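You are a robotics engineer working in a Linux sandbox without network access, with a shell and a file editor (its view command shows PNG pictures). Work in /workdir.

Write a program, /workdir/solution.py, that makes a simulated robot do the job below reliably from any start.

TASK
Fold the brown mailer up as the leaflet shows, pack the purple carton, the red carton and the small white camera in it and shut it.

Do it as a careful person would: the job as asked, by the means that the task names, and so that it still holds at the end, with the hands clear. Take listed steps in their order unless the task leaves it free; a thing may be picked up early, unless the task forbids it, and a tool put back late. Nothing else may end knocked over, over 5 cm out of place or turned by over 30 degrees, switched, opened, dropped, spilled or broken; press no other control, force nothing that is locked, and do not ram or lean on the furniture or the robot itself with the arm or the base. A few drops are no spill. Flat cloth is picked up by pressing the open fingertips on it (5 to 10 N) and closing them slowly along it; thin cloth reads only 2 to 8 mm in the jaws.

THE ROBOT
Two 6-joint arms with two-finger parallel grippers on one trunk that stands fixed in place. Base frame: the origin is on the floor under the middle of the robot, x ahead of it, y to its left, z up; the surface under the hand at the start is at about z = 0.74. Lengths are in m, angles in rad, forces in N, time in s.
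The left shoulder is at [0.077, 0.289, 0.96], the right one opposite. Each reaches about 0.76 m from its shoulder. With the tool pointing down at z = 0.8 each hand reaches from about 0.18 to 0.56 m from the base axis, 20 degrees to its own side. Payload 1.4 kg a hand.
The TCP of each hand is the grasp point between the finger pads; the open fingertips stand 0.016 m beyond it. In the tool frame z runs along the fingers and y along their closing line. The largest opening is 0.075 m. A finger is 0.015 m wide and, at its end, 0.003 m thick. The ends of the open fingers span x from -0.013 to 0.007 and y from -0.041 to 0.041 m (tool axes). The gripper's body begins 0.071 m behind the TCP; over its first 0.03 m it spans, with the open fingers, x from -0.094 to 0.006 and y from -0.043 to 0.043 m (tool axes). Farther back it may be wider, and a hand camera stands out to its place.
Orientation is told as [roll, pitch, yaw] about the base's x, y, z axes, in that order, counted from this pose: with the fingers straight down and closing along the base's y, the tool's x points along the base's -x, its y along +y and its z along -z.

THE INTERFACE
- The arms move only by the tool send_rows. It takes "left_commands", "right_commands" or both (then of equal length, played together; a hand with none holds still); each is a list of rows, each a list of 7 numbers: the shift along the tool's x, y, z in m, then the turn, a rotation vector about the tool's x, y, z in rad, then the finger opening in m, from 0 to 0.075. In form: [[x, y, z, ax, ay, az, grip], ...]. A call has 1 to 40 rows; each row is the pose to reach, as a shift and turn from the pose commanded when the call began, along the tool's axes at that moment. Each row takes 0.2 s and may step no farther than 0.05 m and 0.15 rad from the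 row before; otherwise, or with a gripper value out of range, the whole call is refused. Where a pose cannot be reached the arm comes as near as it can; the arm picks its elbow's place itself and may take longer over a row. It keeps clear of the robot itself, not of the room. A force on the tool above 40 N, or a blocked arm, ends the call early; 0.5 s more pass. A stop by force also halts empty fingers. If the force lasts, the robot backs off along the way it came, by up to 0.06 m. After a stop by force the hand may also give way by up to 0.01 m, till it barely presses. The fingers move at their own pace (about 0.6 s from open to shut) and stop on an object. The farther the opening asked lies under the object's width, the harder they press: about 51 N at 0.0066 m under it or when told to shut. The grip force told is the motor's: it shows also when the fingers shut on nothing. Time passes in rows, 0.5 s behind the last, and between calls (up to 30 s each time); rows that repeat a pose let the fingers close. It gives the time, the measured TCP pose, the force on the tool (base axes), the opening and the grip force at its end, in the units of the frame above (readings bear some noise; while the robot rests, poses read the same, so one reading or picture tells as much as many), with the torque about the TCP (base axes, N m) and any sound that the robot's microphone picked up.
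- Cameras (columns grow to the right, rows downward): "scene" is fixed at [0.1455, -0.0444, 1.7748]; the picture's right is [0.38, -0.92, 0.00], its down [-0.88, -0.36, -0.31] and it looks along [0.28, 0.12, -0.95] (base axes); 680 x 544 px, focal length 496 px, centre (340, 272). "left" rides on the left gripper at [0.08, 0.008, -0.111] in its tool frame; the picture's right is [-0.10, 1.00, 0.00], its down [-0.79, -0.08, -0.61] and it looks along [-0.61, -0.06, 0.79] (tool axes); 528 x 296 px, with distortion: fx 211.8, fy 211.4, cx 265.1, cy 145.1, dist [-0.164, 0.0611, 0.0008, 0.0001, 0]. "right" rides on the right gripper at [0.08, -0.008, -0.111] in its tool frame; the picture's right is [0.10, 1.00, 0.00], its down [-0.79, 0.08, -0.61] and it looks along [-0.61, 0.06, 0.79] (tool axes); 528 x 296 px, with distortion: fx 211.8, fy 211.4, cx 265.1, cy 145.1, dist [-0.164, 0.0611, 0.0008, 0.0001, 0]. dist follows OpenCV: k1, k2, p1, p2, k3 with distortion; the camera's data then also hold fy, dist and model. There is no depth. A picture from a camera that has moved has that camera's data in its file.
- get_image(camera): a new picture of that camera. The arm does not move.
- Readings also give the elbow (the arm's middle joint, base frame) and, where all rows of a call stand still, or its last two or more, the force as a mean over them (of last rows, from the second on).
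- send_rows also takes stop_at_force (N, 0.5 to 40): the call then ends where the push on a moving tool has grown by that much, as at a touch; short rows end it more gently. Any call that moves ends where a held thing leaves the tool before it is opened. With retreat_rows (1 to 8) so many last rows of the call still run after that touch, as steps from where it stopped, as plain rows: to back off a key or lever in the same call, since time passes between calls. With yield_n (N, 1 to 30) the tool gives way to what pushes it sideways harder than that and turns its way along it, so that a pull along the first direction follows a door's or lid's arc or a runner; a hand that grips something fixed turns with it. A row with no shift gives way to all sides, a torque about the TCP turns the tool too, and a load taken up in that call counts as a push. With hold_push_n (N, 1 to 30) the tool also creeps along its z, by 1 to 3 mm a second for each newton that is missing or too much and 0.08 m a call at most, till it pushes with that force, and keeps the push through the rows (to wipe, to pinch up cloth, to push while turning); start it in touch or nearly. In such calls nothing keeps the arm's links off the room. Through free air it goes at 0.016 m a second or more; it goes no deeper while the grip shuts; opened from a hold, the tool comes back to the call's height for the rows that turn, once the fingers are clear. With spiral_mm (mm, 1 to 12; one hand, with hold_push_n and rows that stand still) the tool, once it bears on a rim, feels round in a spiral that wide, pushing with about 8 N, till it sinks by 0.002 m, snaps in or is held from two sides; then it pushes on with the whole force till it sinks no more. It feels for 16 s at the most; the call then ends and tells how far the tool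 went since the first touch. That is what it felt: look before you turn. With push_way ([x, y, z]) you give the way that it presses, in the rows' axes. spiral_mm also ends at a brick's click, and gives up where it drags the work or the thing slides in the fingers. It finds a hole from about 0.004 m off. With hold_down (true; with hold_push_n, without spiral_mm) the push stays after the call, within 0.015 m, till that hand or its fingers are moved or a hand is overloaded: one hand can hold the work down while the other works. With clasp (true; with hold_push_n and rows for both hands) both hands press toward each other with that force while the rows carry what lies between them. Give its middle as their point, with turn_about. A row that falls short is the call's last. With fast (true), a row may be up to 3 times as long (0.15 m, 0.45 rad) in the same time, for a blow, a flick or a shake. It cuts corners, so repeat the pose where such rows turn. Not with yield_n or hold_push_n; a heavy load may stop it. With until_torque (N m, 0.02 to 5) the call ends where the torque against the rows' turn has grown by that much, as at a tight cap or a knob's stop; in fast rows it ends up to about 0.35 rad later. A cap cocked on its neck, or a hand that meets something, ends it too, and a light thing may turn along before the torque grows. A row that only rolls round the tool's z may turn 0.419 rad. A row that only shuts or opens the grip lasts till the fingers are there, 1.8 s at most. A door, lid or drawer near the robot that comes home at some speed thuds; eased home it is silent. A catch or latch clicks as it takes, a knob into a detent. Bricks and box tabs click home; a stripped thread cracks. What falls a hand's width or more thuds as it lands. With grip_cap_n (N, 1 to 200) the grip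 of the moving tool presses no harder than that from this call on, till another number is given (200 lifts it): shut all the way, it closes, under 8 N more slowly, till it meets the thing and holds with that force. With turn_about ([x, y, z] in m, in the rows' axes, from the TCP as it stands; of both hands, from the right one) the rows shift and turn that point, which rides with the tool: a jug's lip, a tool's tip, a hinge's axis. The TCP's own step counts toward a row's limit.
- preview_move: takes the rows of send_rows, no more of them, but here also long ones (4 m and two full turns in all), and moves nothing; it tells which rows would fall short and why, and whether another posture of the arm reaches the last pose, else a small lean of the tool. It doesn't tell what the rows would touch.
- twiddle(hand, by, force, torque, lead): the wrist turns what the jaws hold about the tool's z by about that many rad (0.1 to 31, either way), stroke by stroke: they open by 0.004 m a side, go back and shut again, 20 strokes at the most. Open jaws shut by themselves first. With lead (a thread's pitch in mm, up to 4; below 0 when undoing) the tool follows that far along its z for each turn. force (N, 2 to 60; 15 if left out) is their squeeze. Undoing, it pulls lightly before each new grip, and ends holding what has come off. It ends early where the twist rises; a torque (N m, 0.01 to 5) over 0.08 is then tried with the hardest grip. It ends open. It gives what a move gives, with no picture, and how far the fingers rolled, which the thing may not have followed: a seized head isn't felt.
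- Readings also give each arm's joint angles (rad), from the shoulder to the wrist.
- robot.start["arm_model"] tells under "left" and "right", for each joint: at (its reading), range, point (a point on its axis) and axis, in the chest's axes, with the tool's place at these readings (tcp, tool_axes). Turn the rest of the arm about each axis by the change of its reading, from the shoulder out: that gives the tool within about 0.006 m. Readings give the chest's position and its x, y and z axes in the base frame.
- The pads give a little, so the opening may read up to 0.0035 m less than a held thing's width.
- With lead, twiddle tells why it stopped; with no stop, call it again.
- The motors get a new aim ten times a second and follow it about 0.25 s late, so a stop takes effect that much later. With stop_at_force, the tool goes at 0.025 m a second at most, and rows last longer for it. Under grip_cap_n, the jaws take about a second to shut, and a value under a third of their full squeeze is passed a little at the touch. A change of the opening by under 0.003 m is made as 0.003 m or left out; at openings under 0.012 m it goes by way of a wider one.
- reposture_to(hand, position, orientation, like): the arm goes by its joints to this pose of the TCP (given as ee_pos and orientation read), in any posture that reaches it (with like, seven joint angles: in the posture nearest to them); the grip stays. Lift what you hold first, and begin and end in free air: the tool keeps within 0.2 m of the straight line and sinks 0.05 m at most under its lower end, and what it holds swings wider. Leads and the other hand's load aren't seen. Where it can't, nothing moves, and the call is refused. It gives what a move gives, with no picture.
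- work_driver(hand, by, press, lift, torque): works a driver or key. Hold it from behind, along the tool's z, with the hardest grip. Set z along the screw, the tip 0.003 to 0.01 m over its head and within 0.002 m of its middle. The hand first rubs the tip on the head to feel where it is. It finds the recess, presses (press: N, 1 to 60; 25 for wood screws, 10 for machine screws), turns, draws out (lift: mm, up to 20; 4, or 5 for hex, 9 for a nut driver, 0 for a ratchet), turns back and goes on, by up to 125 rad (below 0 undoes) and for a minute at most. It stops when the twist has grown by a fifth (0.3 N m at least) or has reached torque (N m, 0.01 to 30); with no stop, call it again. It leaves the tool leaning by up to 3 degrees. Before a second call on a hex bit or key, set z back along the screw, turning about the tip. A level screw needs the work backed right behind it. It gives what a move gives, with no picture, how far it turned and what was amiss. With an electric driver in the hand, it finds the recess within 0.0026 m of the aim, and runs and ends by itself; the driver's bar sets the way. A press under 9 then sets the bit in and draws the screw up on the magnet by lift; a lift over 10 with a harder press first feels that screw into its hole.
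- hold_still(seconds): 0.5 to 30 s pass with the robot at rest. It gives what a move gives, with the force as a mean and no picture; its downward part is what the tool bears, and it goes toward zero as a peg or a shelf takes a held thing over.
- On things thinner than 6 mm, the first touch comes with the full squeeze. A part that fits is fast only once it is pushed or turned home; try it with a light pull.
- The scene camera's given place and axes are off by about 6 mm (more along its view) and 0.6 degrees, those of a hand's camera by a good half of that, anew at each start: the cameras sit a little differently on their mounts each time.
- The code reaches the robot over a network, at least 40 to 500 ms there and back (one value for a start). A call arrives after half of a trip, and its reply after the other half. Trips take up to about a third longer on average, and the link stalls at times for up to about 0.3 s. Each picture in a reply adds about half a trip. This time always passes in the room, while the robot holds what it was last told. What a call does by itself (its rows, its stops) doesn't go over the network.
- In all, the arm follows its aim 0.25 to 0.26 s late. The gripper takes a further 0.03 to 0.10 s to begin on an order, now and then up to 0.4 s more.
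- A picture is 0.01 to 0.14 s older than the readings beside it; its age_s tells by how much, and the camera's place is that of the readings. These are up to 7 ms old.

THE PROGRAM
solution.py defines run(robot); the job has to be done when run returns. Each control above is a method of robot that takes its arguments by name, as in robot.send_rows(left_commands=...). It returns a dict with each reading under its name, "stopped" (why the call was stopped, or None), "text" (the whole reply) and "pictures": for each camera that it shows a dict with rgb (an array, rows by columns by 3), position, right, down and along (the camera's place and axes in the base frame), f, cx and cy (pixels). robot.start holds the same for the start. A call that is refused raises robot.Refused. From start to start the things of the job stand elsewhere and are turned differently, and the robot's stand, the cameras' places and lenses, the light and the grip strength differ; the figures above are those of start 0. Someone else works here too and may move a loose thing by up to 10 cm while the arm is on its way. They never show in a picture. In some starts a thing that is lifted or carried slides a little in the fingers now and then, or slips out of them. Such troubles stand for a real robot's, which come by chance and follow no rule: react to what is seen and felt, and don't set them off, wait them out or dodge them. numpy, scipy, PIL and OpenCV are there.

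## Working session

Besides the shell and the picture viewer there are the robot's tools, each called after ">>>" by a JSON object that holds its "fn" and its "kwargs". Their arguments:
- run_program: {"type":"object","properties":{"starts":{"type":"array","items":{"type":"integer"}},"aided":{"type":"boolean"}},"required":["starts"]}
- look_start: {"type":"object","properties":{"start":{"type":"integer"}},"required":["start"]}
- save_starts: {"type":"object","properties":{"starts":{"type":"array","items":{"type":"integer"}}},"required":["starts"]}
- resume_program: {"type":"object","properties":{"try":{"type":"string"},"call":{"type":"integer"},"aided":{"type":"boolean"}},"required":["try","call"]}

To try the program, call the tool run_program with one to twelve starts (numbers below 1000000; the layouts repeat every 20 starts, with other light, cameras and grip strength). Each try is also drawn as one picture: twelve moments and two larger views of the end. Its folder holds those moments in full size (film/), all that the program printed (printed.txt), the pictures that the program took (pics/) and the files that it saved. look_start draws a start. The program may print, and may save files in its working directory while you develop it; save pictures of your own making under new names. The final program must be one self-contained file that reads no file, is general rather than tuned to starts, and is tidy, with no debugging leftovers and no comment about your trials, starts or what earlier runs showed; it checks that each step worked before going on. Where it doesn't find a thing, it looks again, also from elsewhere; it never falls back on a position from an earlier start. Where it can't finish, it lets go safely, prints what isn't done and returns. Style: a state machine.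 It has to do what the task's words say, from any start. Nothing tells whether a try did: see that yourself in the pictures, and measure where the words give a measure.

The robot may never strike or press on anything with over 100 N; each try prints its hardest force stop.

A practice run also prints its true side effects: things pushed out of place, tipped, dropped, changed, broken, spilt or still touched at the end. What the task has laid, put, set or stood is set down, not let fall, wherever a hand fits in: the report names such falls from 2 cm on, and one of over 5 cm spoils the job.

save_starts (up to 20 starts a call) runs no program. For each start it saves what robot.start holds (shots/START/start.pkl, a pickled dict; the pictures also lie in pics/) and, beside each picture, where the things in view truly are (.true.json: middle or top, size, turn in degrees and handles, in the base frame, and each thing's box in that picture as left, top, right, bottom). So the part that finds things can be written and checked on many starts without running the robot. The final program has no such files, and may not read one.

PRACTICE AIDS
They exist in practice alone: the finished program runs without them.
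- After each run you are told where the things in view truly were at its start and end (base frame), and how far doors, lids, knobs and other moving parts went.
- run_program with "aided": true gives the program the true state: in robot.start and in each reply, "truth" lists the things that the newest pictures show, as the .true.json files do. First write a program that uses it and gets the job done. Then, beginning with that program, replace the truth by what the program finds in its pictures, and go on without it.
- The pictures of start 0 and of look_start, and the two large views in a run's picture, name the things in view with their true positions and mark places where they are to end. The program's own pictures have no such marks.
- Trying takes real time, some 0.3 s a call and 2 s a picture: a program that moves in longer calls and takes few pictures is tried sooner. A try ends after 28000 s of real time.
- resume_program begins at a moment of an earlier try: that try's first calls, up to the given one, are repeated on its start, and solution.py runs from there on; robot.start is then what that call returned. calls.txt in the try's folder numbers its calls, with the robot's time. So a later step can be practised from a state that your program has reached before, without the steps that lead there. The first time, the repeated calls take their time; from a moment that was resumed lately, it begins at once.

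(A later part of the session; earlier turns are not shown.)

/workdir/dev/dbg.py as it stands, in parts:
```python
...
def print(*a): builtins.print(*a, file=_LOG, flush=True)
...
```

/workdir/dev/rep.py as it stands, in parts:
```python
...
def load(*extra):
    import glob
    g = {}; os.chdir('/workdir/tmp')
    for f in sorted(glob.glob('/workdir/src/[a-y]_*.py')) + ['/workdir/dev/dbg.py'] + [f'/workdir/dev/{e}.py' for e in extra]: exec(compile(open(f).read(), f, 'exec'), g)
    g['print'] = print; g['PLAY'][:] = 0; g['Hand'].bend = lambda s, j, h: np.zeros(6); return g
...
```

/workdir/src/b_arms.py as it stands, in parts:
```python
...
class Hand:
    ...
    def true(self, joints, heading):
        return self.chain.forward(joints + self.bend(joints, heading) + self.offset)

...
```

```bash
cd /workdir && cat src/i_job.py
```

```text
# ---------------------------------------------------------------- the job

FILLING_X = 0.405
SHUTTING = on_table(0.4, -0.005, 0)
ATTEMPTS = 8


class Recovery(NamedTuple):
    """What follows when a state has failed."""

    state: str              # the one to go on with
    panel: str = None       # whose angle has to be seen anew
    holding: bool = False   # whether the hand that holds the mailer stays


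RECOVERIES = {
    **dict.fromkeys(("locate", "square", "survey", "hold_flat"), Recovery("locate")),
    "crease_side": Recovery("crease_side", holding=True),
    "front_wall": Recovery("front_wall", "front", True),
    "front_ear": Recovery("front_ear", "front ear", True),
    "make_room": Recovery("back_ear", holding=True),
    "back_ear": Recovery("back_ear", "back ear", True),
    "change_hands": Recovery("change_hands", holding=True),
    "hold_floor": Recovery("hold_floor", holding=True),
    **dict.fromkeys(("back_wall", "clamp"), Recovery("hold_floor", "back")),
    **dict.fromkeys(("ears_in", "side_up", "side_over", "side_lock"), Recovery("ears_in", holding=True)),
    "move_out": Recovery("wing"),
    "wing": Recovery("wing", "wing"),
    **dict.fromkeys(("pick", "place", "count_in"), Recovery("count_in")),
    "centre": Recovery("centre"),
    **dict.fromkeys(("shut", "inspect"), Recovery("inspect", "lid")),
}


class Job(Closer):
    """The states of the job. Each one acts, checks what came of it and returns the state that follows."""

    def __init__(self, robot):
        super().__init__(robot)
        self.bench = None                   # the pose in which the mailer is folded
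        self.first = self.second = None     # the hands, in the order in which their sides are folded
        self.waiting = list(THINGS)
        self.attempt = 0                    # how often the present state has been tried before
        self.failed = None

    def angle(self, panel):
        """The angle at which a panel, of the working hand's side if there are two, was last seen."""
        return self.angles.get(self.full_name(panel), 0)

    def full_name(self, panel):
        return panel if panel in PANELS else f"{self.worker.side} {panel}"

    def check(self, panel, *also):
        """Look at the mailer with the working hand, and return the angle of a panel."""
        self.see(self.worker, self.full_name(panel), also=also)
        return self.angle(panel)

    def locate(self):
        """find the flat mailer"""
        for hand in self.both:
            self.arms.anchor(hand)
        self.box = None
        self.go({hand: [OVERVIEWS[self.attempt % len(OVERVIEWS)]] for hand in self.both}, frame=ROOM)
        sightings = self.sight()
        if len(sightings) < 2:
            return self.locate
        self.box = calibrate(self.both, sightings, blank_in(sightings[0]))
        self.go({self.left: [((380, 60, 160), (22, 0, 0), 75)], self.right: [((380, 150, 160), (22, 0, 0), 75)]},
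                frame=on_table(0, self.box[1, 3], 0))
        ahead = self.sight()
        if len(ahead) < 2 or max(apart(self.box, blank_in(sighting)) for sighting in ahead) > 25:
            return self.locate
        self.box = calibrate(self.both, sightings + ahead, self.box)
        for view, place, _ in sightings + ahead:
            view.place = self.box @ place
        left, right = (free_beside(view, self.box) for view, *_ in sightings)
        self.lane = self.box[1, 3] + np.clip((left - right) / 2 + 0.004, -0.025, 0.025)     # what stands on the right is the taller
        self.bench = choose_place(ahead[0][0], self.box, self.lane)
        return self.square

    def square(self):
        """draw the flat mailer to where both hands can work on it"""
        self.go({hand: [self.towing().up(90)] for hand in self.both})
        sightings = self.sight()
        if not sightings:
            return self.locate
        before, self.box = self.box, blank_in(min(sightings, key=lambda sighting: np.trace(sighting[2])))
        if apart(before, self.box) > 35:
            return self.square
        if apart(self.box, self.bench) < 6 + 1.5 * self.attempt:
            return self.survey
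        target = self.box @ nudge(1.15 * gap(self.box, self.bench))     # the fingertips creep over the card
        if abs(gap(self.box, self.bench)[5]) > 3 * DEG:     # the lid only goes ahead once it is lined up
            target[0, 3] = min(self.box[0, 3] + 0.02, self.bench[0, 3] - 0.04)
        self.slide(target)
        return self.square

    def survey(self):
        """calibrate the hands on the flat mailer"""
        sightings, frame = [], self.box
        for way in SURVEY:
            self.go({hand: [way] for hand in self.both}, frame=frame)
            sightings += self.sight()
            if {view.hand for view, *_ in sightings} != set(self.both):
                return self.locate
            self.box = calibrate(self.both, sightings, self.box)
        agreeing = [sighting for sighting in sightings if apart(self.box, blank_in(sighting)) < 8]
        if len(agreeing) < 9:
            return self.survey
        self.box = calibrate(self.both, agreeing, self.box)
        if apart(self.box, self.bench) > 25:
            return self.square
        self.lane += self.box[1, 3] - frame[1, 3]
        return self.hold_flat

    def hold_flat(self):
        """hold the flat mailer down"""
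        self.first, self.second = sorted(self.both, key=lambda hand: np.linalg.norm(
            carry(self.box, (0.114, 0.1 * hand.sign, 0)) - hand.chain.points[0]))     # the first reaches its back ear more easily
        self.pin(self.second, PIN_FLAT)
        if self.see(self.worker) < 15:
            return self.crease_side
        self.unpin(self.pinned)
        self.pinned = None
        return self.square

    def crease_side(self):
        """break in the crease of a side flap while there is room for it"""
        self.go({self.worker: [((-10, 245, 90), (24, 7, 0), 75, 1)]})
        raised = self.prise(self.worker, self.side_flap(self.worker))
        self.angles[self.full_name("inner")] = 14 * raised
        self.see(self.worker)
        if not raised:
            return self.crease_side
        return self.front_wall if self.worker is self.first else self.front_ear

    def front_wall(self):
        """stand the front wall up"""
        turning = Way((-80, 120, 130), (15, 15, -50), 30)
        self.go({self.worker: [turning, ((-110, 105, 90), (4, 16, -90), 75, -1)]})
        if self.angle("front") > 8 or self.prise(self.worker, FRONT_WALL):
            self.turn_over(self.worker, FRONT_WALL, 138, 10)
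        self.go({self.worker: [turning]})
        return self.front_ear if self.check("front", FROM_SIDE) > 70 else self.front_wall

    def front_ear(self):
        """fold a front ear in"""
        self.go({self.worker: [((-70, 145, 120), (6, 0, 0), 36)]})
        self.fold_front_ear(self.worker, min(168 + 5 * self.attempt, 178))
        return self.make_room if self.check("front ear") > 86 - self.attempt else self.front_ear

    def make_room(self):
        """push the things away from the edge of a back ear"""
        hand = self.worker
        for thing in THINGS:
            place = self.find(hand, thing) if thing.side == hand.side else None
            if place is not None:
                rim = self.footprint(hand, thing, place)
                inner = rim[np.abs(rim[:, 0] - 95) < 30, 1].min(initial=999)
                if inner < 184 - 2 * self.attempt:
                    self.drag(hand, thing, place, self.on_mailer(hand, place) + (0, 191 - inner))
                    return self.make_room
        return self.back_ear

    def back_ear(self):
        """fold a back ear in"""
        self.go({self.worker: [((20, 160, 120), (15, 7, 0), 50, 1), ((80, 165, 90), (20, 7, 0), 50, 1)]})
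        for _ in range(1 + self.attempt if self.angle("back ear") < 8 else 0):
            self.flick(self.worker, BACK_EAR)
        self.turn_over(self.worker, BACK_EAR, 170, 3.5)
        if self.check("back ear") < 86 - self.attempt:
            return self.back_ear
        return self.change_hands if self.worker is self.first else self.hold_floor

    def change_hands(self):
        """hold the mailer with the other hand"""
        self.pin(self.first, PIN_EARS)
        self.see(self.worker)
        return self.crease_side

    def hold_floor(self):
        """hold the mailer clear of its back wall"""
        self.pin(self.second, PIN_WALLS)
        self.see(self.worker)
        return self.back_wall

    def back_wall(self):
        """stand the back wall up"""
        before = self.pinned
        self.go({self.first: [((95, 110, 110), (16, 0, 0), 36)]})
        self.hold(self.first, self.raise_back_wall(self.first))
        self.unpin(before)
        self.angles["lid"] = 0
        if self.check("back", FROM_SIDE) < 82:
            raise Trouble("the back wall has slipped out of the fingers")
        return self.clamp

    def clamp(self):
        """set the front wall upright and hold both walls by their ears"""
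        before = self.pinned
        self.hold(self.second, self.clamp_ears(self.second))
        self.leave_ear(before)
        self.see(self.worker, "front", "back", also=[FROM_SIDE])
        if min(self.angle("front"), self.angle("back")) < 84:
            raise Trouble("the front and back walls do not stay upright")
        return self.ears_in

    def ears_in(self):
        """turn in an ear that would keep a side flap down"""
        if self.angle("outer") > 80:
            return self.move_out
        ears = ("front ear", "back ear")
        self.see(self.worker, *map(self.full_name, ears), also=[FROM_SIDE])
        ear = min(ears, key=self.angle)
        if self.angle(ear) > 87 - 2 * self.attempt:
            return self.side_up
        self.push_ear_in(self.worker, ear)
        return self.ears_in

    def side_up(self):
        """raise a side flap"""
        self.go({self.worker: [((-10, 160, 120), (24, 7, 0), 60, 1), ((-10, 245, 90), (24, 7, 0), 60, 1)]})
        self.lift_side(self.worker)
        return self.side_over

    def side_over(self):
        """roll a side wall over the ears"""
        self.arms.clicks = 0
        self.roll_side(self.worker)
        return self.side_lock

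    def side_lock(self):
        """lock a side wall in its slots"""
        before, harder = self.pinned, self.attempt % 3
        if not self.lock_side(self.worker, 22 + 2 * harder, 8 + 3 * harder if self.worker is self.first else 0):
            if harder == 2:
                raise Trouble(f"the tabs of the {self.worker.side} side do not click in")
            return self.side_lock
        self.angles.update({self.full_name(panel): 90 for panel in ("outer", "top", "inner")})
        self.hold(self.worker, on_side(17)._replace(grip=0))
        self.let_go(before)
        self.go({self.worker: [LOOK]})
        return self.ears_in

    def move_out(self):
        """move the folded mailer to where there is room to fill it"""
        pinned, self.pinned = self.pinned, None
        eased = pinned.way._replace(push=-2 * UP, twist=(0, 0, 0))
        self.go({pinned.hand: [eased]}, 0.06, pinned.frame)
        self.box = on_table(FILLING_X, np.clip(SHUTTING[1, 3], self.lane - 0.02, self.lane + 0.02), 0)
        self.go({pinned.hand: [eased]}, 0.05, rest=2)
        self.let_go(pinned)
        self.see(pinned.hand)
        return self.wing

    def wing(self):
        """fold a wing of the lid"""
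        holder = self.other(self.worker)
        self.hold_wall(holder)
        self.see(self.worker)
        self.fold_wing(self.worker, min(170 + 3 * self.attempt, 176))
        self.leave_wall(holder)
        if self.check("wing", FROM_FRONT) < 85:
            return self.wing
        self.worker = holder
        return self.wing if self.angle("wing") < 85 else self.pick

    def pick(self):
        """pick up a thing that is to be packed"""
        thing = self.waiting[0]
        self.worker = self.arms.hands[thing.side]
        self.go({hand: [BESIDE] for hand in self.both})
        return self.place if self.take(self.worker, thing) else self.pick

    def place(self):
        """lay a thing in the mailer"""
        thing, idle = self.waiting[0], self.other(self.worker)
        self.see(idle)
        self.go({idle: [BESIDE]})
        if not self.holds(self.worker, thing):
            raise Trouble(f"the {thing.name} has slipped out of the fingers")
        self.put_in(self.worker, thing)
        self.see(self.worker)
        return self.count_in

    def count_in(self):
        """see a thing lie in the mailer"""
        if self.lies_inside(self.worker, self.waiting[0]):
            self.waiting.pop(0)
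        return self.pick if self.waiting else self.centre

    def centre(self):
        """bring the mailer to where both hands reach its lid"""
        if apart(self.box, SHUTTING) < 24 + 2 * self.attempt:
            return self.shut
        hand = self.left if self.box[1, 3] > 0 else self.right
        self.go({hand: [BESIDE] for hand in self.both})
        self.bring(hand, SHUTTING)
        self.see(hand)
        return self.centre

    def shut(self):
        """shut the lid"""
        self.worker = self.left
        self.go({hand: [BESIDE] for hand in self.both})
        self.tuck_in(self.left, self.right)
        self.angles.update(lid=90, tuck=90)
        return self.inspect

    def inspect(self):
        """keep the lid shut"""
        self.go({hand: [LOOK] for hand in self.both})
        lid = self.check("lid", FROM_SIDE)
        if lid > max(88 - 2 * self.attempt, 84):
            return None
        if lid < 62:
            self.angles["tuck"] = 45
            return self.centre
        self.go({self.right: [self.on_lid(lid)[0].up(60), self.on_lid(lid, 0, 10)[0]]})
        self.press_lid(self.right, lid)
        return self.inspect

    def recover(self):
        """get the hands clear and see how the mailer stands"""
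        recovery = RECOVERIES[self.failed.__name__]
        if recovery.holding and self.pinned:
            self.go({self.pinned.hand: [self.pinned.way]}, 0.06, self.pinned.frame)
            self.back_off(self.worker)
        else:
            self.release()
        if recovery.panel:
            self.check(recovery.panel, FROM_SIDE)
        elif recovery.state != "locate":
            self.see(self.worker)
        return getattr(self, recovery.state)

    def release(self):
        """Set down what is carried, let go of the mailer and raise both hands."""
        if self.waiting:
            self.put_back(self.worker, self.waiting[0])
        self.pinned = None
        for hand in (self.worker, self.other(self.worker)):
            self.back_off(hand)

    def give_up(self, state):
        folded = all(self.angles.get(f"{side} {panel}", 0) > 80 for side in SIDES for panel in ("outer", "wing"))
        undone = ["fold the mailer up"] * (not folded) + [f"pack the {thing.name}" for thing in self.waiting] + ["shut the lid"]
        print(f"It has not been possible to {state.__doc__}. Not done: {', '.join(undone)}.")
        try:
            self.release()
        except Trouble as trouble:
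            print(f"The hands are not clear: {trouble}.")

    def step(self, state):
        """Carry out one state and return the next."""
        try:
            return state()
        except (Trouble, np.linalg.LinAlgError, self.arms.robot.Refused) as trouble:
            print(f"While trying to {state.__doc__}: {trouble}.")
            if state != self.recover:
                self.failed = state
            return self.recover

    def run(self, state):
        visits = Counter()
        while state:
            key = (state, self.worker, len(self.waiting))
            self.attempt = visits[key]
            visits[key] += 1
            if self.attempt == ATTEMPTS:
                return self.give_up(self.failed if state == self.recover else state)
            state = self.step(state)
        print("The mailer is folded up, packed and shut.")


def run(robot):
    job = Job(robot)
    job.run(job.locate)
```

```bash
cd /workdir && cat src/b_arms.py src/d_things.py && cat dev/mk.sh
```

```text
# ---------------------------------------------------------------- arms

FRICTION = np.array([0.005, 0.014, 0.010, 0.008, 0.008, 0.009])     # a motor trails its command by this
PLAY = np.array([0.0026, 0.0005, 0.0007, 0.0019, 0.0024, 0.0017])   # and the joint its motor by this
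STIFFNESS = np.array([80, 80, 80, 10, 10, 10]) / 1.1                # of the joints, in N m per rad
CAMERA_ARM = np.array([*product((72, 102), (-20, 20), (-136, -106)), *product((0, 25, 50), (-12, 12), (-140, -125))]) * MM


def off_shelf(tool):
    """How far a hand's camera is from the shelf that the arms stand on."""
    x, _, z = carry(tool, CAMERA_ARM).T
    return np.hypot(np.maximum(x - 0.17, 0), np.maximum(z - 0.855, 0)).min()


class Step(NamedTuple):
    """One row of a move."""

    command: np.ndarray
    aim: np.ndarray
    heading: np.ndarray
    grip: float
    push: np.ndarray
    leg: int            # the way point that it leads to


class Hand:
    """One arm, with what is known of the errors in its readings and of its friction."""

    def __init__(self, side, start):
        self.side, self.sign = side, SIDES[side]
        self.chain = Chain(start["arm_model"][side], np.array([0, 0, 0.96]))
        self.offset = np.zeros(6)       # true joint angles less their readings
        self.mount = np.zeros(6)        # error of the camera's given place
        self.heading = np.zeros(6)      # the way each joint last moved
        self.trim = np.zeros(6)         # what is added to the command of joints that have stuck short
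        self.grip = 0.075
        self.push = np.zeros(6)         # the force and torque that the tool is told to exert
        self.read(start)
        self.command, self.aim = self.told, self.joints

    def read(self, reply):
        self.told = read_pose(reply, self.side)
        self.joints = np.array(reply[self.side + "_joint angles"])[JOINTS]
        self.force = np.array(reply[self.side + "_ft_force"])
        self.width = reply[self.side + "_grip_width"]

    def restart(self):
        """The command is now where the hand stands."""
        self.command, self.aim, self.heading, self.push = self.told, self.joints, np.zeros(6), np.zeros(6)

    def bend(self, joints, heading):
        """What play, and the hand's weight on the wrist, add to the motors' angles."""
        frames = self.chain.links(joints)
        weight_at = 0.55 * carry(frames[4], self.chain.points[5]) + 0.45 * carry(frames[5] @ self.chain.tool, [-0.03, 0, -0.1])
        lever = weight_at - carry(frames[3], self.chain.points[3])
        torque = np.cross(lever, [0, 0, -15.0]) @ frames[3, :3, :3] @ self.chain.axes[3]
        return np.array([0, 0, 0, 0.011 * torque, 0, 0]) - PLAY * heading

    def true(self, joints, heading):
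        return self.chain.forward(joints + self.bend(joints, heading) + self.offset)

    @property
    def pose(self):
        return self.true(self.joints, self.heading)

    @property
    def goal(self):
        return self.true(self.aim, self.heading)

    def reaches(self, target):
        q = self.chain.solve(target, self.aim)
        return q is not None and self.chain.margin(q - self.offset) > 0.08 and q[2] > 0.48      # the elbow is not yet straight

    def plan(self, targets):
        """Joint aims and commands for way points; a command leads its aim by the friction and the push."""
        heading, steps = self.heading, []
        before = self.aim + self.bend(self.aim, heading) + self.offset
        for target, opening, push, leg in targets:
            q = self.chain.solve(target, before)
            if q is None or self.chain.margin(q - self.offset) < 0.04:
                raise Trouble(f"the {self.side} hand cannot reach {target[:3, 3].round(3)}")
            heading = np.clip(heading + (q - before) / 0.002, -1, 1)
            aim, before = q - self.offset - self.bend(q, heading), q
            give = self.chain.jacobian(q)[1].T @ push / STIFFNESS
            for share in np.linspace(1, 0, 21):
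                command = self.chain.forward(aim + FRICTION * heading + self.trim + share * give)
                if off_shelf(command) > 0.003:
                    break
            steps.append(Step(command, aim, heading, opening, push, leg))
        return steps


class Arms:
    """Moves the hands along true poses in the base frame."""

    def __init__(self, robot):
        self.robot = robot
        self.hands = {side: Hand(side, robot.start) for side in SIDES}
        self.reply = robot.start
        self.clicks = 0

    def take(self, reply):
        self.reply = reply
        self.clicks += str(reply.get("heard")).count("click")
        for hand in self.hands.values():
            hand.read(reply)
        return reply

    def anchor(self, hand, command=None):
        """Make the commanded pose a known one: the one given, or else where the hand stands."""
        if command is None:
            hand.restart()
        else:
            hand.command = command
        angles = Rotation.from_matrix(hand.command[:3, :3] @ DOWN).as_euler("xyz")
        try:
            self.take(self.robot.reposture_to(hand=hand.side, position=hand.command[:3, 3].tolist(), orientation=angles.tolist(),
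                                              like=np.insert(hand.joints, 2, 0).tolist()))
        except self.robot.Refused:
            hand.restart()

    @staticmethod
    def rows(paths, speed):
        """For each hand, the true pose, opening, push and way point number of every row."""
        last = {hand: (hand.goal, hand.grip, hand.push) for hand in paths}
        rows = {hand: [] for hand in paths}
        for leg in range(max(len(path) for path in paths.values())):
            ends = {hand: path[min(leg, len(path) - 1)] for hand, path in paths.items()}
            spans = {hand: gap(last[hand][0], ends[hand][0]) for hand in paths}
            count = max(max(np.linalg.norm(span[:3]) / (0.2 * speed), np.linalg.norm(span[3:]) / min(0.13, 1.5 * speed))
                        for span in spans.values())
            count = max(count, *(np.linalg.norm(ends[hand][2] - last[hand][2]) / 4 for hand in paths))
            count = max(1, int(np.ceil(count - 0.02)))
            for hand, span in spans.items():
                (start, opening, push), end = last[hand], ends[hand]
                rows[hand] += [(start @ nudge(span * f), opening + f * (end[1] - opening), push + f * (end[2] - push), leg)
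                               for f in np.arange(1, count + 1) / count]
            last = ends
        return rows

    def move(self, paths, speed=0.2, rest=0, carrying=False, **options):
        """paths: hand -> list of (pose, opening, push). A move that is stopped is taken up again, unless that recurs."""
        bumps = 0
        for _ in range(5):
            pressing = {hand: [(hand.goal, hand.grip, hand.push)] for hand in self.hands.values() if hand.push.any()}
            plans = self.within_limits({hand: hand.plan(rows) for hand, rows in self.rows(paths, speed).items()})
            stopped, leg = self.play({hand: plan + plan[-1:] * rest for hand, plan in plans.items()}, options)
            if not stopped:
                return
            if "left the tool" not in stopped:      # card that gives way in the jaws is taken for a loss
                bumps += 1
            elif carrying:
                raise Trouble("a thing has slipped out of the fingers")
            if bumps > 1:
                break
            paths = {**pressing, **{hand: path[min(leg, len(path) - 1):] for hand, path in paths.items()}}
        raise Trouble(f"a move was {stopped}")

    def play(self, plans, options):
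        """Send the rows. Returns why they were stopped, if they were, and on the way to which way point."""
        for first in range(0, len(next(iter(plans.values()))), 40):
            parts = {hand: plan[first:first + 40] for hand, plan in plans.items()}
            commands = {hand.side + "_commands": [[*gap(hand.command, step.command).tolist(), float(np.clip(step.grip, 0, 0.075))]
                                                  for step in part] for hand, part in parts.items()}
            reply = self.take(self.robot.send_rows(**commands, **options))
            short = next((f"cut short at {reply[key]}" for key in reply if "out of reach" in key), None)
            stopped = reply["stopped"] or short
            row = re.search(r"row (\d+)", stopped or "")
            for hand, part in parts.items():
                done = [Step(hand.command, hand.aim, hand.heading, hand.grip, hand.push, part[0].leg), *part]
                index = min(int(row[1]), len(part)) if row else len(part)
                hand.command, hand.aim, hand.heading, hand.grip, hand.push, _ = done[index - (stopped is short is not None)]
            if reply["stopped"]:
                for hand in self.hands.values():
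                    self.anchor(hand)
            elif short:
                for hand in plans:
                    self.anchor(hand, hand.command)
            if stopped:
                return stopped, done[index].leg
        return None, None

    def settle(self, hand, target):
        """Bring a hand in free air to a pose, opening and push more closely than the joints' friction lets one move."""
        self.move({hand: [target]}, 0.06)
        for _ in range(3):
            if np.linalg.norm(gap(hand.pose, target[0])[:3]) < 0.002:
                break
            short = hand.aim - hand.joints
            hand.aim, hand.trim = hand.joints, np.where(short * hand.heading > 0, hand.trim + short, 0)
            self.move({hand: [target]}, 0.06)
        hand.trim = np.zeros(6)

    def look(self, camera):
        return View(self.robot.get_image(camera=camera)["pictures"][camera], self.hands.get(camera))

    @staticmethod
    def within_limits(plans):
        """Split the rows that step farther than a row may."""
        result = {hand: [] for hand in plans}
        before = {hand: hand.command for hand in plans}
        for steps in zip(*plans.values()):
            spans = [gap(before[hand], step.command) for hand, step in zip(plans, steps)]
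            count = 1 + int(max(max(np.linalg.norm(s[:3]) / 0.049, np.linalg.norm(s[3:]) / 0.148) for s in spans))
            for hand, step, span in zip(plans, steps, spans):
                result[hand] += [step._replace(command=before[hand] @ nudge(span * (i + 1) / count)) for i in range(count)]
                before[hand] = step.command
        return result


# ---------------------------------------------------------------- seeing the things

class Thing(NamedTuple):
    name: str
    side: str           # the hand that takes it
    size: Sequence      # length, width and height in mm
    floor: float        # the height it is set down at
    warmth: Sequence    # the range of its colour, counted from the table's
    yellow: Sequence


THINGS = [Thing("purple carton", "right", (75, 48, 16), CARD, (0.28, 9), (-9, -0.35)),
          Thing("red carton", "right", (75, 48, 16), CARD + 16, (0.42, 9), (-0.05, 9)),
          Thing("small white camera", "left", (62, 52, 28), CARD, (-0.1, 0.3), (-0.9, -0.27))]
CUBE = np.array(list(product((-0.5, 0.5), (-0.5, 0.5), (0, 1))))


def likeness(view, thing, ground):
    """How much each pixel has a thing's colour, from 0 to 1; ground is points of which a good part show the bare table."""
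    pixels = view.project(ground)
    warmth, yellow = (sample(image, pixels[view.shows(pixels)]) for image in (view.warmth, view.yellow))
    table = (yellow > np.percentile(yellow, 50))
    table &= warmth <= np.median(warmth[table])
    result = 1
    for image, values, (low, high) in ((view.warmth, warmth, thing.warmth), (view.yellow, yellow, thing.yellow)):
        image = image - np.median(values[table])
        result = result * np.clip(np.minimum(image - low, high - image) / 0.16 + 0.5, 0, 1)
    return result


def outline_match(view, like, thing, place, margin):
    """How well a thing's outline at this place divides its colour from the rest of the picture, up to 1."""
    hull = cv2.convexHull(np.float32(view.project(carry(place, CUBE * thing.size * MM))))[:, 0]
    sides, middle = np.roll(hull, -1, axis=0) - hull, hull.mean(axis=0)
    rim = hull + sides * np.linspace(0.1, 0.9, 9)[:, None, None] - middle
    pixels = middle + rim * np.array([0.5, 1 - margin, 1 + margin])[:, None, None, None]
    core, inside, outside = sample(like, pixels)
    match = np.where(view.shows(pixels).all(axis=0), (0.3 * core + 0.7 * inside) - outside, 0.35)
    return np.average(match.mean(axis=0), weights=np.linalg.norm(sides, axis=1) + 1e-6)


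def search_thing(view, thing, xs, ys, allowed):
    """The likeliest pose of a thing on the allowed part of a grid on the table, and how well it matches."""
    like = likeness(view, thing, grid(xs[xs > 0.3], ys))
    pixels = view.project(grid(xs, ys, thing.size[2] / 2 * MM))
    above = sample(like, pixels) * view.shows(pixels)
    spots = allowed * (cv2.GaussianBlur(above, (0, 0), 4) - cv2.GaussianBlur(above, (0, 0), 10))
    peaks = np.argwhere((spots == cv2.dilate(spots, np.ones((7, 7)))) & (spots > 0.05))

    def score(values, margin):
        return outline_match(view, like, thing, on_table(*values), margin) - 0.08 * np.sin(values[2]) ** 4

    found = [(0, None)]
    for i, j in sorted(peaks, key=lambda peak: -spots[tuple(peak)])[:5]:
        for yaw in np.radians([-60, -20, 20, 60]):
            values = (xs[i], ys[j], yaw)
            for size, margin in ((4, 0.3), (2, 0.15), (0.7, 0.08)):
                values = climb(score, values, size * np.array([MM, MM, 2 * DEG]), margin)
            found.append((score(values, 0.12), on_table(*values[:2], np.arctan(np.tan(values[2])))))
    return max(found, key=lambda option: option[0])[::-1]
#!/bin/bash
# dev/mk.sh [-r RUNNUMBER CHECKPOINT] EXP...
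cd /workdir; R=""
if [ "$1" = -r ]; then R=$(python3 -c "
import pickle,base64,glob,sys,zlib
f=glob.glob('runs/$2*/ck_$3.pkl')[0]; b=open(f,'rb').read()
print('import base64,zlib; RESUME=pickle.loads(zlib.decompress(base64.b64decode(%r)))'%base64.b64encode(zlib.compress(b)).decode()); print('resume try',f.split('/')[1],'call',pickle.loads(b)['n'],file=sys.stderr)"); shift 3; fi
(cat src/[a-y]_*.py dev/dbg.py; echo "$R"; cat $(for e in "$@"; do echo dev/$e.py; done)) > solution.py; python3 -m py_compile solution.py
```

```bash
cd /workdir && cat dev/dbg.py dev/go.py dev/s.sh dev/v.sh && sed -n 1,115p src/a_base.py | grep -n "^def \|^class \|^[A-Z_]* =" && cat src/h_lid.py && ls runs | tail -8
```

```text
# ---------------------------------------------------------------- development only
import builtins, pickle, sys
np.set_printoptions(precision=4, suppress=True, linewidth=200)
_LOG = open('out.txt', 'w')
def print(*a): builtins.print(*a, file=_LOG, flush=True)
RESUME = None; STOP = None; FROM = None; VIEWS = ((200, 35),); SETUP = dict(box=(.402, .002, 0)); QUIET = False; TRACE = True; LAYOUT = None; HOOK = None
class Counted:
    def __init__(s, robot): s._r = robot; s.n = 0; s.start = robot.start; s.Refused = robot.Refused
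    def __getattr__(s, k):
        f = getattr(s._r, k)
        def call(**a):
            s.n += 1; r = f(**a)
            if r.get('stopped') or any('out of reach' in k for k in r): print('   ** STOP', s.n, str(r.get('stopped') or [r[k] for k in r if 'out of reach' in k])[:110])
            if r.get('heard'): print('   heard', r['heard'])
            return r
        return call
def I(v): return '[' + ' '.join('%.0f' % x for x in v) + ']'
def short(n): return n.replace('brown mailer ', '').replace('left ', 'l').replace('right ', 'r').replace('front ear', 'FE').replace('back ear', 'BE').replace('wall top', 'T').replace(' wall', '').replace('lid wing', 'W').replace(' ', '')
_fit = fit_mailer
def fit_mailer(pictures, box, angles, sought, reach):
    r = _fit(pictures, box, angles, sought, reach)
    if not reach: print('  see flap', I([r[1][n] for n in sought]), 'q%.2f' % r[2])
    return r
class Dev(Job):
    looks = []; state = ''
    def __init__(s, robot):
        s.rep = type(robot).__name__ == 'Rep'; s.tr = {}; s.tbox = None; s.at = None; s.old = {}; s.tag = ('sight', ()); s.moves = []
        if not s.rep: robot = Counted(robot)
        if RESUME and not s.rep: robot.start = dict(robot.start, **RESUME['start']); robot.n = RESUME['n']
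        super().__init__(robot); s.robot = robot
        if not s.rep: s.arms.look = lambda cam: s.shoot(s.arms.hands[cam], *s.tag)
        if RESUME and not s.rep:
            H = s.arms.hands; s.at = RESUME['name']; s.__dict__.update(RESUME['cell']); w = RESUME['who']
            for h in s.both: h.__dict__.update(RESUME[h.side])
            s.worker, s.first, s.second = (H.get(w[k]) for k in ('worker', 'first', 'second')); s.waiting = THINGS[3 - w['waiting']:]; s.arms.clicks = w['clicks']
            s.pinned = w['pinned'] and Pin(H[w['pinned'][0]], Way(*w['pinned'][1]), w['pinned'][2]); s.held = w['held'] and Way(*w['held']); s.failed = w['failed'] and getattr(s, w['failed'])
    def ck(s, name):
        plain = lambda v: isinstance(v, (np.ndarray, dict, float, int, str, type(None)))
        who = dict({k: getattr(s, k) and getattr(s, k).side for k in ('worker', 'first', 'second')}, waiting=len(s.waiting), clicks=s.arms.clicks, held=s.held and tuple(s.held),
                   failed=s.failed and s.failed.__name__, pinned=s.pinned and (s.pinned.hand.side, tuple(s.pinned.way), s.pinned.frame))
        st = dict(name=name, n=s.robot.n, who=who, start={k: v for k, v in {**s.robot.start, **s.arms.reply}.items() if k not in ('pictures', 'text')}, cell={k: v for k, v in s.__dict__.items() if plain(v) and k not in ('at', 'rep')})
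        for h in s.both: st[h.side] = {k: v for k, v in h.__dict__.items() if plain(v)}
        pickle.dump(st, open(f'ck_{name}.pkl', 'wb')); print('CK', name, s.robot.n, 't=%.0f' % s.arms.reply['t'])
    def truebox(s): m = s.tr['brown mailer']; return on_table(*m['centre'][:2], (m['yaw'] + 90) * DEG)
    def seen(s): return s.box0 @ inverse(s.tbox) @ s.truebox()
    def news(s):
        if s.rep: return s.robot.report()
        for t in s.arms.reply.get('truth') or []: s.tr[t['name'].replace('brown mailer ', '')] = t
        now = {short(k): '%.0f' % t['now'] for k, t in s.tr.items() if 'now' in t}; m = s.tr.get('brown mailer'); out = []
            if abs(float(v) - float(s.old.get(k, 0))) >= 2: out.append(f'{k}={v}'); s.old[k] = v
        for k, t in s.tr.items():
            if (k == 'brown mailer' or k in [x.name for x in THINGS]) and 'yaw' in t:
                p = np.r_[np.array(t['centre']) * 1000, t['yaw'], t.get('tilt') or 0]; d = p - s.old.setdefault('@' + k, p)
                if np.abs(d).max() >= 3:
                    s.old['@' + k] = p; out.append(('box' if t is m else k.split()[-2][:3] + k.split()[-1][:3] if ' ' in k else k) + '+' + I(d))
        return ' '.join(out)
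    def tab(s, h):
        T = s.tr
        if s.rep or h.side + ' wall top' not in T: return ''
        t, i, o = (T[h.side + ' ' + n]['now'] for n in ('wall top', 'inner wall', 'outer wall')); return 'T%.1f v%.1f' % (t, 103.5 + 71 * np.cos(o * DEG) + 7 * np.cos((o + t) * DEG) + 71.5 * np.cos((o + t + i) * DEG))
    def go(s, ways, speed=0.2, frame=None, **opts):
        f = sys._getframe(1)
        while f.f_code.co_name in ('work', 'go', 'press', 'hold'): f = f.f_back
        try: return Job.go(s, ways, speed, frame, **opts)
        finally:
            who = f.f_code.co_name; news = s.news(); h = next(iter(ways)); w = Way(*ways[h][-1]); fr = frame[h] if isinstance(frame, dict) else s.box if frame is None else frame
            if who not in ('see', 'find', 'locate', 'survey') or news:
                err = carry(inverse(fr) @ h.pose, [0, h.sign * w.finger * h.width / 2, .016]) / MM * [1, h.sign, 1] - w.tip
                print('   ', who, getattr(s.robot, 'n', 0), h.side[0] + I(w.tip), 'e' + I(err), 'w%.1f F%.0f' % (h.width / MM, h.force[2]), s.tab(h) if who == 'lock_side' else '', news)
    def shoot(s, hand, tag, names=()):
        r = s.robot.get_image(camera=hand.side); T = {t['name'].replace('brown mailer ', ''): t for t in r.get('truth') or []}; s.tr.update(T)
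        plain = lambda h: {k: (v.copy() if isinstance(v, np.ndarray) else v) for k, v in h.__dict__.items() if k != 'chain'}
        s.looks.append(dict(n=s.robot.n, cam=hand.side, tag=tag, state=s.state, names=names, hands={h.side: plain(h) for h in s.both}, truth=dict(s.tr), seen=list(T), box=s.box, angles=dict(s.angles), box0=getattr(s, 'box0', None), tbox=s.tbox))
        pickle.dump((s.robot.start['arm_model'], s.looks), open('looks.pkl', 'wb'))
        return View(r['pictures'][hand.side], hand)
    def tangle(s, n):
        if s.rep: return 90 if s.state == 'clamp' else s.robot.angles()[n]
        for k, t in s.tr.items():
            if k.replace(' lid wing', ' wing').replace(' wall', '').replace(' flap', '').replace(' strip', '') == n: return t['now']
        return 0
    def see(s, hand, *names, also=()):
        if s.rep:
            s.go({hand: [LOOK, *also, LOOK]}); B = s.robot.base(); s.box = on_table(B[0, 3], B[1, 3], rotvec(B[:3, :3])[2])
            for n in names: s.angles[n] = s.tangle(n)
            return 0
        s.tag = ('see', names); n = len(s.looks)
        try: moved = Job.see(s, hand, *names, also=also)
        finally: s.tag = ('sight', ())
        more = '+%d' % (len(s.looks) - n - 1 - len(also)) * (len(s.looks) - n > 1 + len(also))
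        if s.tbox is not None: print('  see' + more, ' '.join('%s:%.0f/%.0f' % (short(n), s.angles[n], s.tangle(n)) for n in names), 'm%.0f' % moved, I(gap(s.seen(), s.box)[[0, 1, 5]] * [1000, 1000, 57.3]), '#', s.news())
        else: print('  see' + more, ' '.join('%s:%.0f' % (short(n), s.angles[n]) for n in names), 'm%.0f' % moved)
        return moved
    def glance(s, hand, thing, near=None):
        if s.rep: b = s.robot.d.body(thing.name); return on_table(*b.xpos[:2], rotvec(b.xmat.reshape(3, 3))[2]), 1
        s.tag = ('find', (thing.name,)); p, q = Job.glance(s, hand, thing, near); s.tag = ('sight', ()); t = s.tr.get(thing.name); e = ''
        if t and p is not None and s.tbox is not None: e = 'e' + I(gap(s.box0 @ inverse(s.tbox) @ on_table(*t['centre'][:2], ((t['yaw'] + 180) % 180 - 90) * DEG), p)[[0, 1, 5]] * [1000, 1000, 57.3])
        print('  glance', thing.name[:3], 'q%d' % (100 * q), p is not None and I(s.on_mailer(hand, p)), e); return p, q
    def step(s, state):
        name = s.state = state.__name__; tag = f'{name}_{s.worker.side[0]}{len(s.waiting) if name in ("pick", "place", "count_in") or name == "recover" and len(s.waiting) < 3 else ""}{"-%d" % s.attempt if s.attempt else ""}'
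        if s.rep:
            print('--', tag, s.robot.report())
            if name == 'locate': s.box = s.bench = s.robot.base(); s.lane = s.box[1, 3]; return s.hold_flat
            if name == 'make_room': return s.back_ear
        else: s.ck(tag)
        if STOP and tag.startswith(STOP): raise StopIteration
        if name == 'hold_flat' and 'brown mailer' in s.tr and not s.rep: s.tbox = s.truebox(); s.box0 = s.box; print('  belief', I(gap(s.tbox, s.box)[[0, 1, 5]] * [1000, 1000, 57.3]), 'bench', I([*s.bench[:2, 3] / MM, rotvec(s.bench[:3, :3])[2] / DEG]))
        if HOOK: state = HOOK(s, tag, state) or state
        return Job.step(s, state)
def run(robot):
    c = Dev(robot); state = c.locate
    if c.at:
        state = getattr(c, c.state)
        for h in c.both:
            if not h.push.any(): c.arms.anchor(h, h.command)
    if FROM:
        c.box = c.robot.base(); c.lane = c.box[1, 3]; c.first, c.second = c.both; c.angles = {n: a for n, a in c.robot.angles().items() if a}; c.go({h: [LOOK] for h in c.both}); state = getattr(c, FROM)
    try: c.run(state); builtins.print('END', c.state)
    except StopIteration: pass
    except Exception: import traceback; print('TROUBLE', traceback.format_exc()); builtins.print('BUG', traceback.format_exc()[-250:])
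#!/bin/bash
# only the irregular events of runs: dev/s.sh RUN...
cd /workdir; for r in "$@"; do for d in runs/$r*; do echo "== ${d#runs/}: $(grep -E '^CK .*-[0-9]|^CK recover|TROUBLE|^While|^It has|^The |\*\*|heard.*thud|^  see\+' $d/out.txt | grep -v '^CK square.*-[12] \|held thing left' | sed -E 's/^CK ([-a-z_0-9]*) ([0-9]*) t=.*/\1@\2/; s/ +/ /g; s/ #.*//; s/; the commanded.*//; s/While trying to/!/; s/The mailer is folded.*/DONE/; s/\*\* STOP/*/' | cut -c1-120 | paste -sd'|') t=$(grep '^CK' $d/out.txt | tail -1 | sed 's/.*t=//')"; done; done
#!/bin/bash
# vision summary of a run: dev/v.sh RUN [FROM] [TO]
cd /workdir; for d in runs/$1*; do echo "== $d"; sed -n "/^CK ${2:-locate}/,/^CK ${3:-zzz}/p" $d/out.txt | grep -E '^CK|^  see|glance|TROUBLE|^While|^It has|^The |\*\*|belief' | sed -E 's/^CK ([-a-z_0-9]*) ([0-9]*) t=.*/\1@\2/; s/ +/ /g; s/ #.*//; s/ see //; s/glance //; s/; the commanded.*//' | cut -c1-130 | paste -sd' '; done
12:DEG = np.pi / 180
13:MM = 0.001
14:TABLE = 0.74
15:SIDES = {"left": 1, "right": -1}
17:DOWN = np.diag([-1.0, 1.0, -1.0])       # tool axes with the fingers straight down
18:JOINTS = [0, 1, 3, 4, 5, 6]             # the readings list a dummy joint at index 2
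21:class Trouble(Exception):
27:def rot(vector):
31:def rotvec(matrix):
35:def rot_z(angle):
39:def unit(vector):
44:def pose(position=(0, 0, 0), axes=np.eye(3)):
50:def nudge(six):
55:def gap(a, b):
60:def inverse(a):
64:def carry(a, points):
68:def read_pose(reply, side):
73:class Chain:


# ---------------------------------------------------------------- the lid

# The tuck flap's way into the mailer: the lid's angle and its own, the fingers' pitch and opening, and both torques in N mm.
TUCK = np.array([(2, 0, 2, 0, 60, 0), (4, 20, 24, 0, 100, 220), (4, 40, 44, 0, 100, 220), (3, 60, 63, 0, 90, 220), (2, 78, 80, 0, 80, 220),
                 (6, 88, 74, 28, 150, 200), (12, 98, 66, 38, 220, 200), (19, 106, 58, 38, 230, 200), (27, 113, 52, 38, 230, 200),
                 (35, 120, 48, 38, 230, 200), (43, 125, 48, 38, 230, 200), (50, 122, 50, 0, 230, 140), (57, 119, 53, 0, 230, 120),
                 (64, 116, 56, 0, 230, 110)])
PINCHED = 4     # up to this step the flap lies between the jaws


class Closer(Packer):
    def hold_wall(self, hand, force=200):
        """Pinch a side wall near the front and press the mailer to the table by it."""
        across = Way((-8, 100, 54), (52, 0, 0), 34)
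        self.go({hand: [across._replace(tip=(-20, 110, 125), angles=(35, 0, 0)), across._replace(tip=(-12, 100, 86))]})
        self.go({hand: [across]}, 0.08)
        pinch = across._replace(opening=10, grip=0)
        self.pinch(hand, pinch, force)
        if not 4 < hand.width / MM < 16:
            raise Trouble(f"the {hand.side} wall is not between the fingers")
        self.hold(hand, pinch._replace(push=-5 * UP))

    def bring(self, hand, place):
        """Slide the folded mailer to a place by one of its side walls."""
        self.hold_wall(hand, 20)
        eased = self.pinned.way._replace(push=-1 * UP)
        self.go({hand: [eased]}, 0.06)
        self.box = place
        self.go({hand: [eased]}, 0.06, rest=2)
        self.leave_wall(hand)

    def leave_wall(self, hand):
        self.pinned = None
        here = Way(self.where(hand), (52, 0, 0), 30)
        self.go({hand: [here._replace(opening=10, grip=0)]}, 0.1)
        self.go({hand: [here, here._replace(tip=(-14, 100, 90)), here._replace(tip=(-20, 150, 115), angles=(35, 10, 0))]}, 0.12)

    def fold_wing(self, hand, last=170):
        """Fold a wing flat against the lid with a fingertip, so that it springs back to about a right angle."""

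        def way(angle, extra=0.0):
            lean = np.interp(angle, (0, 20, 90, 140), (0, 6, 0, -8))
            point, onward = face("left wing", (132.5 + 50, 92 + 43), lid=lean, left_wing=angle)
            tilt = [np.interp(angle, (0, 90, 130, 170), values) for values in ((15, 22, 45, 52), (45, 42, 25, 15))]
            force = resistance(max(angle, 0), 111) / 43 * (angle > 0) + extra
            return Way(point - 5 * onward, (*tilt, 0), push=force * onward), onward

        behind = way(-15)[0]
        self.go({hand: [behind._replace(tip=(0, 200, 130), angles=(15, 30, 0)), behind._replace(tip=(80, 195, 140))]})
        self.settle(hand, behind)
        self.drive(hand, way, np.linspace(10, last, 12), rigid=True)
        self.work(hand, [way(last, -0.5)[0]], 0.08, rigid=True, rest=10)
        back = [way(angle)[0]._replace(push=(0, 0, 0)) for angle in (150, 125, 100, 75)]
        self.work(hand, back + [back[-1]._replace(tip=(-10, 170, 135), angles=(25, 20, 0))], 0.14)

    @staticmethod
    def on_lid(angle, force=0.0, clear=0.0):
        """A fingertip on the lid's outer face, and the direction that shuts the lid."""
        point, onward = face("lid", (132.5 + 62, 45), lid=angle)
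        return Way(point + (3, 0, 2) - clear * onward, (3, 48, 0), push=force * onward), onward

    def tuck_in(self, hand, other):
        """Turn the tuck flap down between the jaws, then push it in with one fingertip while the other hand leans the lid."""
        v = -32     # in line with the other hand, or the two pushes would turn the mailer

        def ways(step, radius, extras=(0, 0)):
            lid, tuck, pitch, opening, lid_torque, tuck_torque = (np.interp(step, range(len(TUCK)), column) for column in TUCK.T)
            angles = (0, 45, -90, pitch)
            point, onward = face("tuck", (252 + radius, v), lid=lid, tuck=tuck)
            if step > PINCHED:
                force = tuck_torque / radius + extras[0]
                rest = lid_torque - force * (radius + 119.5 * np.cos(tuck * DEG))
                point -= np.interp(lid + tuck - pitch, (0, 70), (0, 4.5)) * onward
                return (Way(point, angles, opening, 1, force * onward), onward), self.on_lid(lid, max(rest, 0) / 62 + extras[1])
            lever = np.cross(point - on_panel("lid", (252, v), back=90, lid=lid), OUT)
            push = (lid_torque - tuck_torque) / 120 * face("lid", (252, 0), lid=lid)[1] - 4 * UP
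            pinch = Way(point + onward * CARD / 2, angles, push=push, twist=(push @ lever - tuck_torque) * OUT)
            return (pinch, 0 * UP), (self.on_lid(lid, 0, 4)[0], 0 * UP)

        pinch = ways(0, 44)[0][0]._replace(push=(0, 0, 0), twist=(0, 0, 0))
        astride = pinch._replace(opening=56)
        self.go({hand: [((-10, 170, 190), (15, 25, -45), 56), astride._replace(tip=(50, 150, 255)), astride._replace(tip=(55, v + 35, 270))],
                 other: [((20, 190, 125), (20, 25, 0)), ((105, 170, 160), (8, 40, 0)), self.on_lid(-10, 0, 12)[0]]}, grip_cap_n=200)
        self.go({hand: [astride], other: [self.on_lid(-4, 0, 7)[0]]}, 0.08)
        self.go({hand: [pinch] * 4})
        radius, extras = self.where(hand)[2] - on_panel("lid", (252, 0), back=90)[2], np.zeros(2)
        for first in range(len(TUCK) - 1):
            halfway, (work, lean) = ways(first + 0.5, radius, extras), ways(first + 1, radius, extras)
            self.go({hand: [halfway[0][0], work[0]], other: [halfway[1][0], lean[0]]}, 0.06)
            lags = np.array([(work[0].tip - self.where(hand, 1)) @ work[1], (lean[0].tip - self.where(other)) @ lean[1]])
            extras = np.clip(extras + (0.08, 0.15) * np.clip(lags, -12, 15), -2, 4)
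        last = work[0]._replace(push=(0, 0, 0))
        self.go({hand: [last, last._replace(tip=last.tip + (-25, 0, 18))], other: [self.on_lid(65, 4)[0]]}, 0.06)
        self.press_lid(other, 70)

    def press_lid(self, hand, first):
        """Press the lid home with a fingertip that is at it or just above it."""
        for angle in np.linspace(first, 92, 4):
            self.go({hand: [self.on_lid(angle, 6)[0]]}, 0.04)
        self.go({hand: [self.on_lid(92, 9)[0]]}, 0.04, rest=5)
        self.go({hand: [self.on_lid(90)[0], self.on_lid(90)[0].up(70)]}, 0.06, rest=10)
090_start20
091_start20
092_start21
092_start22
092_start23
092_start25
092_start27
092_start28
```

```bash
cd /workdir && for s in 22 23 28; do dev/v.sh 092_start$s pick_r3 | cut -c1-900; done; python3 - <<'E'
import json,glob
for s in range(20):
    f=glob.glob(f'shots/{s}/pics/*scene*.true.json')[0]; T=json.load(open(f)); T=T if isinstance(T,list) else T.get('things',T)
    d={t['name']:t for t in T}
    m=d['brown mailer']
    out=[f"{s}: m({m['centre'][0]:.3f},{m['centre'][1]:.3f},{m['yaw']+90:.0f})"]
    for n in ('purple carton','red carton','small white camera'):
        if n in d: t=d[n]; out.append(f"{n[:3]}({t['centre'][0]:.3f},{(t['centre'][1]-m['centre'][1])*1000:.0f},{(t['yaw']+180)%180-90:.0f})")
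    print(' '.join(out))
E
```

```text
== runs/092_start22
pick_r3@373  pur q68 [53 216] e[6 -1 -2]  pur q92 [52 215] e[5 -0 -1]  pur q87 [49 216] e[2 -3 -1] pick_r3-1@385  pur q73 [63 173] e[3 -2 -1]  pur q96 [64 173] e[4 -2 0]  pur q92 [61 173] e[1 -2 -1] place_r3@395 m2 [2 1 -0] m5 [2 -1 -1] count_in_r3@404 pick_r2@407  red q91 [218 188] e[2 -1 -0]  red q83 [217 187] e[2 -1 -0] pick_r2-1@417  red q69 [63 172] e[3 -2 0]  red q93 [64 172] e[4 -2 -0]  red q91 [61 170] e[-0 -2 -0] pick_r2-2@429  red q71 [66 170] e[3 -1 0]  red q92 [66 170] e[3 -1 -0]  red q90 [64 169] e[1 -1 -0] pick_r2-3@441  red q73 [67 170] e[4 -1 1]  red q93 [67 171] e[4 -2 -0]  red q88 [63 169] e[0 -1 -0] pick_r2-4@453  red q72 [66 170] e[4 -1 -0]  red q92 [66 170] e[4 -1 -0]  red q91 [63 169] e[1 -1 -0] pick_r2-5@465  red q74 [67 170] e[4 -1 -0]  red q93 [65 169] e[3 -1 -0]  red q89 [63 168] e[0 -1 -0] pick_r2-6@477  red q70 [66 169] e[5 -1 1]  red q94 [65 169] e[3 -2 -0]  
== runs/092_start23
pick_r3@364  pur q74 [62 145] e[6 0 -3]  pur q99 [62 144] e[6 1 -1] While trying to pick up a thing that is to be packed: the purple carton is out of reach. recover_r@369 m2 [1 -1 -0] count_in_r3@375 pick_r3-1@378  pur q74 [59 143] e[2 0 -3]  pur q99 [63 143] e[6 1 -1] While trying to pick up a thing that is to be packed: the purple carton is out of reach. recover_r-1@383 m3 [2 -2 -0] count_in_r3-1@389 pick_r3-2@392  pur q73 [62 142] e[5 0 -3]  pur q99 [60 142] e[3 0 -1] While trying to pick up a thing that is to be packed: the purple carton is out of reach. recover_r-2@397 m2 [2 -2 -1] count_in_r3-2@403 pick_r3-3@406  pur q73 [62 142] e[5 -0 -2]  pur q99 [61 142] e[4 0 -2] While trying to pick up a thing that is to be packed: the purple carton is out of reach. recover_r-3@411 m2 [1 -1 -1] count_in_r3-3@417 pick_r3-4@420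  pur q76 [62 142] e[5 0 -3] While trying to pick up a thing that is
== runs/092_start28
pick_r3@385  pur q76 [70 170] e[5 -3 -1]  pur q91 [65 170] e[1 -2 0] place_r3@393 m3 [1 1 1] m6 [0 -3 -1] count_in_r3@402 pick_r2@405  red q87 [245 170] e[4 -1 4]  red q85 [244 168] e[2 0 1]  red q85 [244 168] e[2 0 1] pick_r2-1@412  red q84 [244 172] e[4 -2 3]  red q92 [245 167] e[2 2 -1]  red q93 [244 167] e[1 2 0] pick_r2-2@423  red q73 [65 166] e[3 0 -2]  red q91 [65 167] e[4 -0 -1]  red q73 [60 162] e[-4 -0 0]  red q88 [64 166] e[2 -1 -1]  red q88 [64 166] e[2 -1 -1] pick_r2-3@437  red q74 [67 168] e[6 -0 2]  red q92 [66 168] e[5 -0 0]  red q88 [64 166] e[2 -1 -1] pick_r2-4@449  red q77 [66 168] e[5 0 0]  red q88 [64 166] e[2 0 -1] pick_r2-5@459  red q77 [67 167] e[4 0 -2]  red q48 [66 169] e[5 -2 18] pick_r2-6@465  red q76 [68 167] e[5 1 0]  red q87 [66 165] e[2 0 0] pick_r2-7@475  red q77 [66 168] e[6 -0 1]  red q86 [64 165] e[2 0 1] It has not been possible to pick up a thing tha
0: m(0.294,0.017,-2) pur(0.467,-198,-18) red(0.598,-201,19) sma(0.474,244,19)
1: m(0.402,0.128,4) pur(0.520,-223,0) red(0.621,-214,16) sma(0.539,243,-10)
2: m(0.278,0.034,-6) pur(0.461,-217,-7) red(0.568,-202,-14) sma(0.470,205,15)
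3: m(0.386,0.123,-2) pur(0.508,-219,-4) red(0.643,-216,-7) sma(0.534,220,1)
4: m(0.253,0.078,-4) pur(0.454,-206,17) red(0.616,-210,1) sma(0.466,227,1)
5: m(0.325,-0.016,7) pur(0.483,-212,-13) red(0.621,-225,7) sma(0.533,248,3)
6: m(0.330,-0.051,2) pur(0.459,-218,9) red(0.619,-228,-5) sma(0.496,230,4)
7: m(0.314,-0.009,-14) pur(0.520,-236,0) red(0.638,-203,-4) sma(0.527,224,-3)
8: m(0.334,0.050,0) pur(0.536,-207,4) red(0.661,-183,-28) sma(0.477,237,-5)
9: m(0.437,-0.040,6) pur(0.578,-197,4) red(0.672,-191,2) sma(0.602,243,32)
10: m(0.421,0.022,-1) pur(0.520,-217,0) red(0.671,-209,-2) sma(0.561,259,17)
11: m(0.369,0.002,-2) pur(0.495,-227,4) red(0.634,-234,-29) sma(0.483,223,5)
12: m(0.276,0.034,-11) pur(0.470,-229,0) red(0.577,-202,-22) sma(0.454,207,0)
13: m(0.321,0.004,-3) pur(0.470,-199,0) red(0.610,-168,23) sma(0.448,217,-5)
14: m(0.259,0.011,2) pur(0.479,-232,-16) red(0.624,-249,-19) sma(0.429,201,15)
15: m(0.322,0.050,7) pur(0.524,-178,13) red(0.654,-186,9) sma(0.489,250,10)
16: m(0.357,0.079,-1) pur(0.481,-219,14) red(0.599,-220,14) sma(0.500,244,-9)
17: m(0.340,0.060,-9) pur(0.474,-230,3) red(0.587,-229,4) sma(0.489,230,-20)
18: m(0.331,0.048,-13) pur(0.534,-241,5) red(0.655,-224,34) sma(0.554,202,-34)
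19: m(0.269,0.058,17) pur(0.475,-170,25) red(0.609,-169,-6) sma(0.472,265,-9)
```

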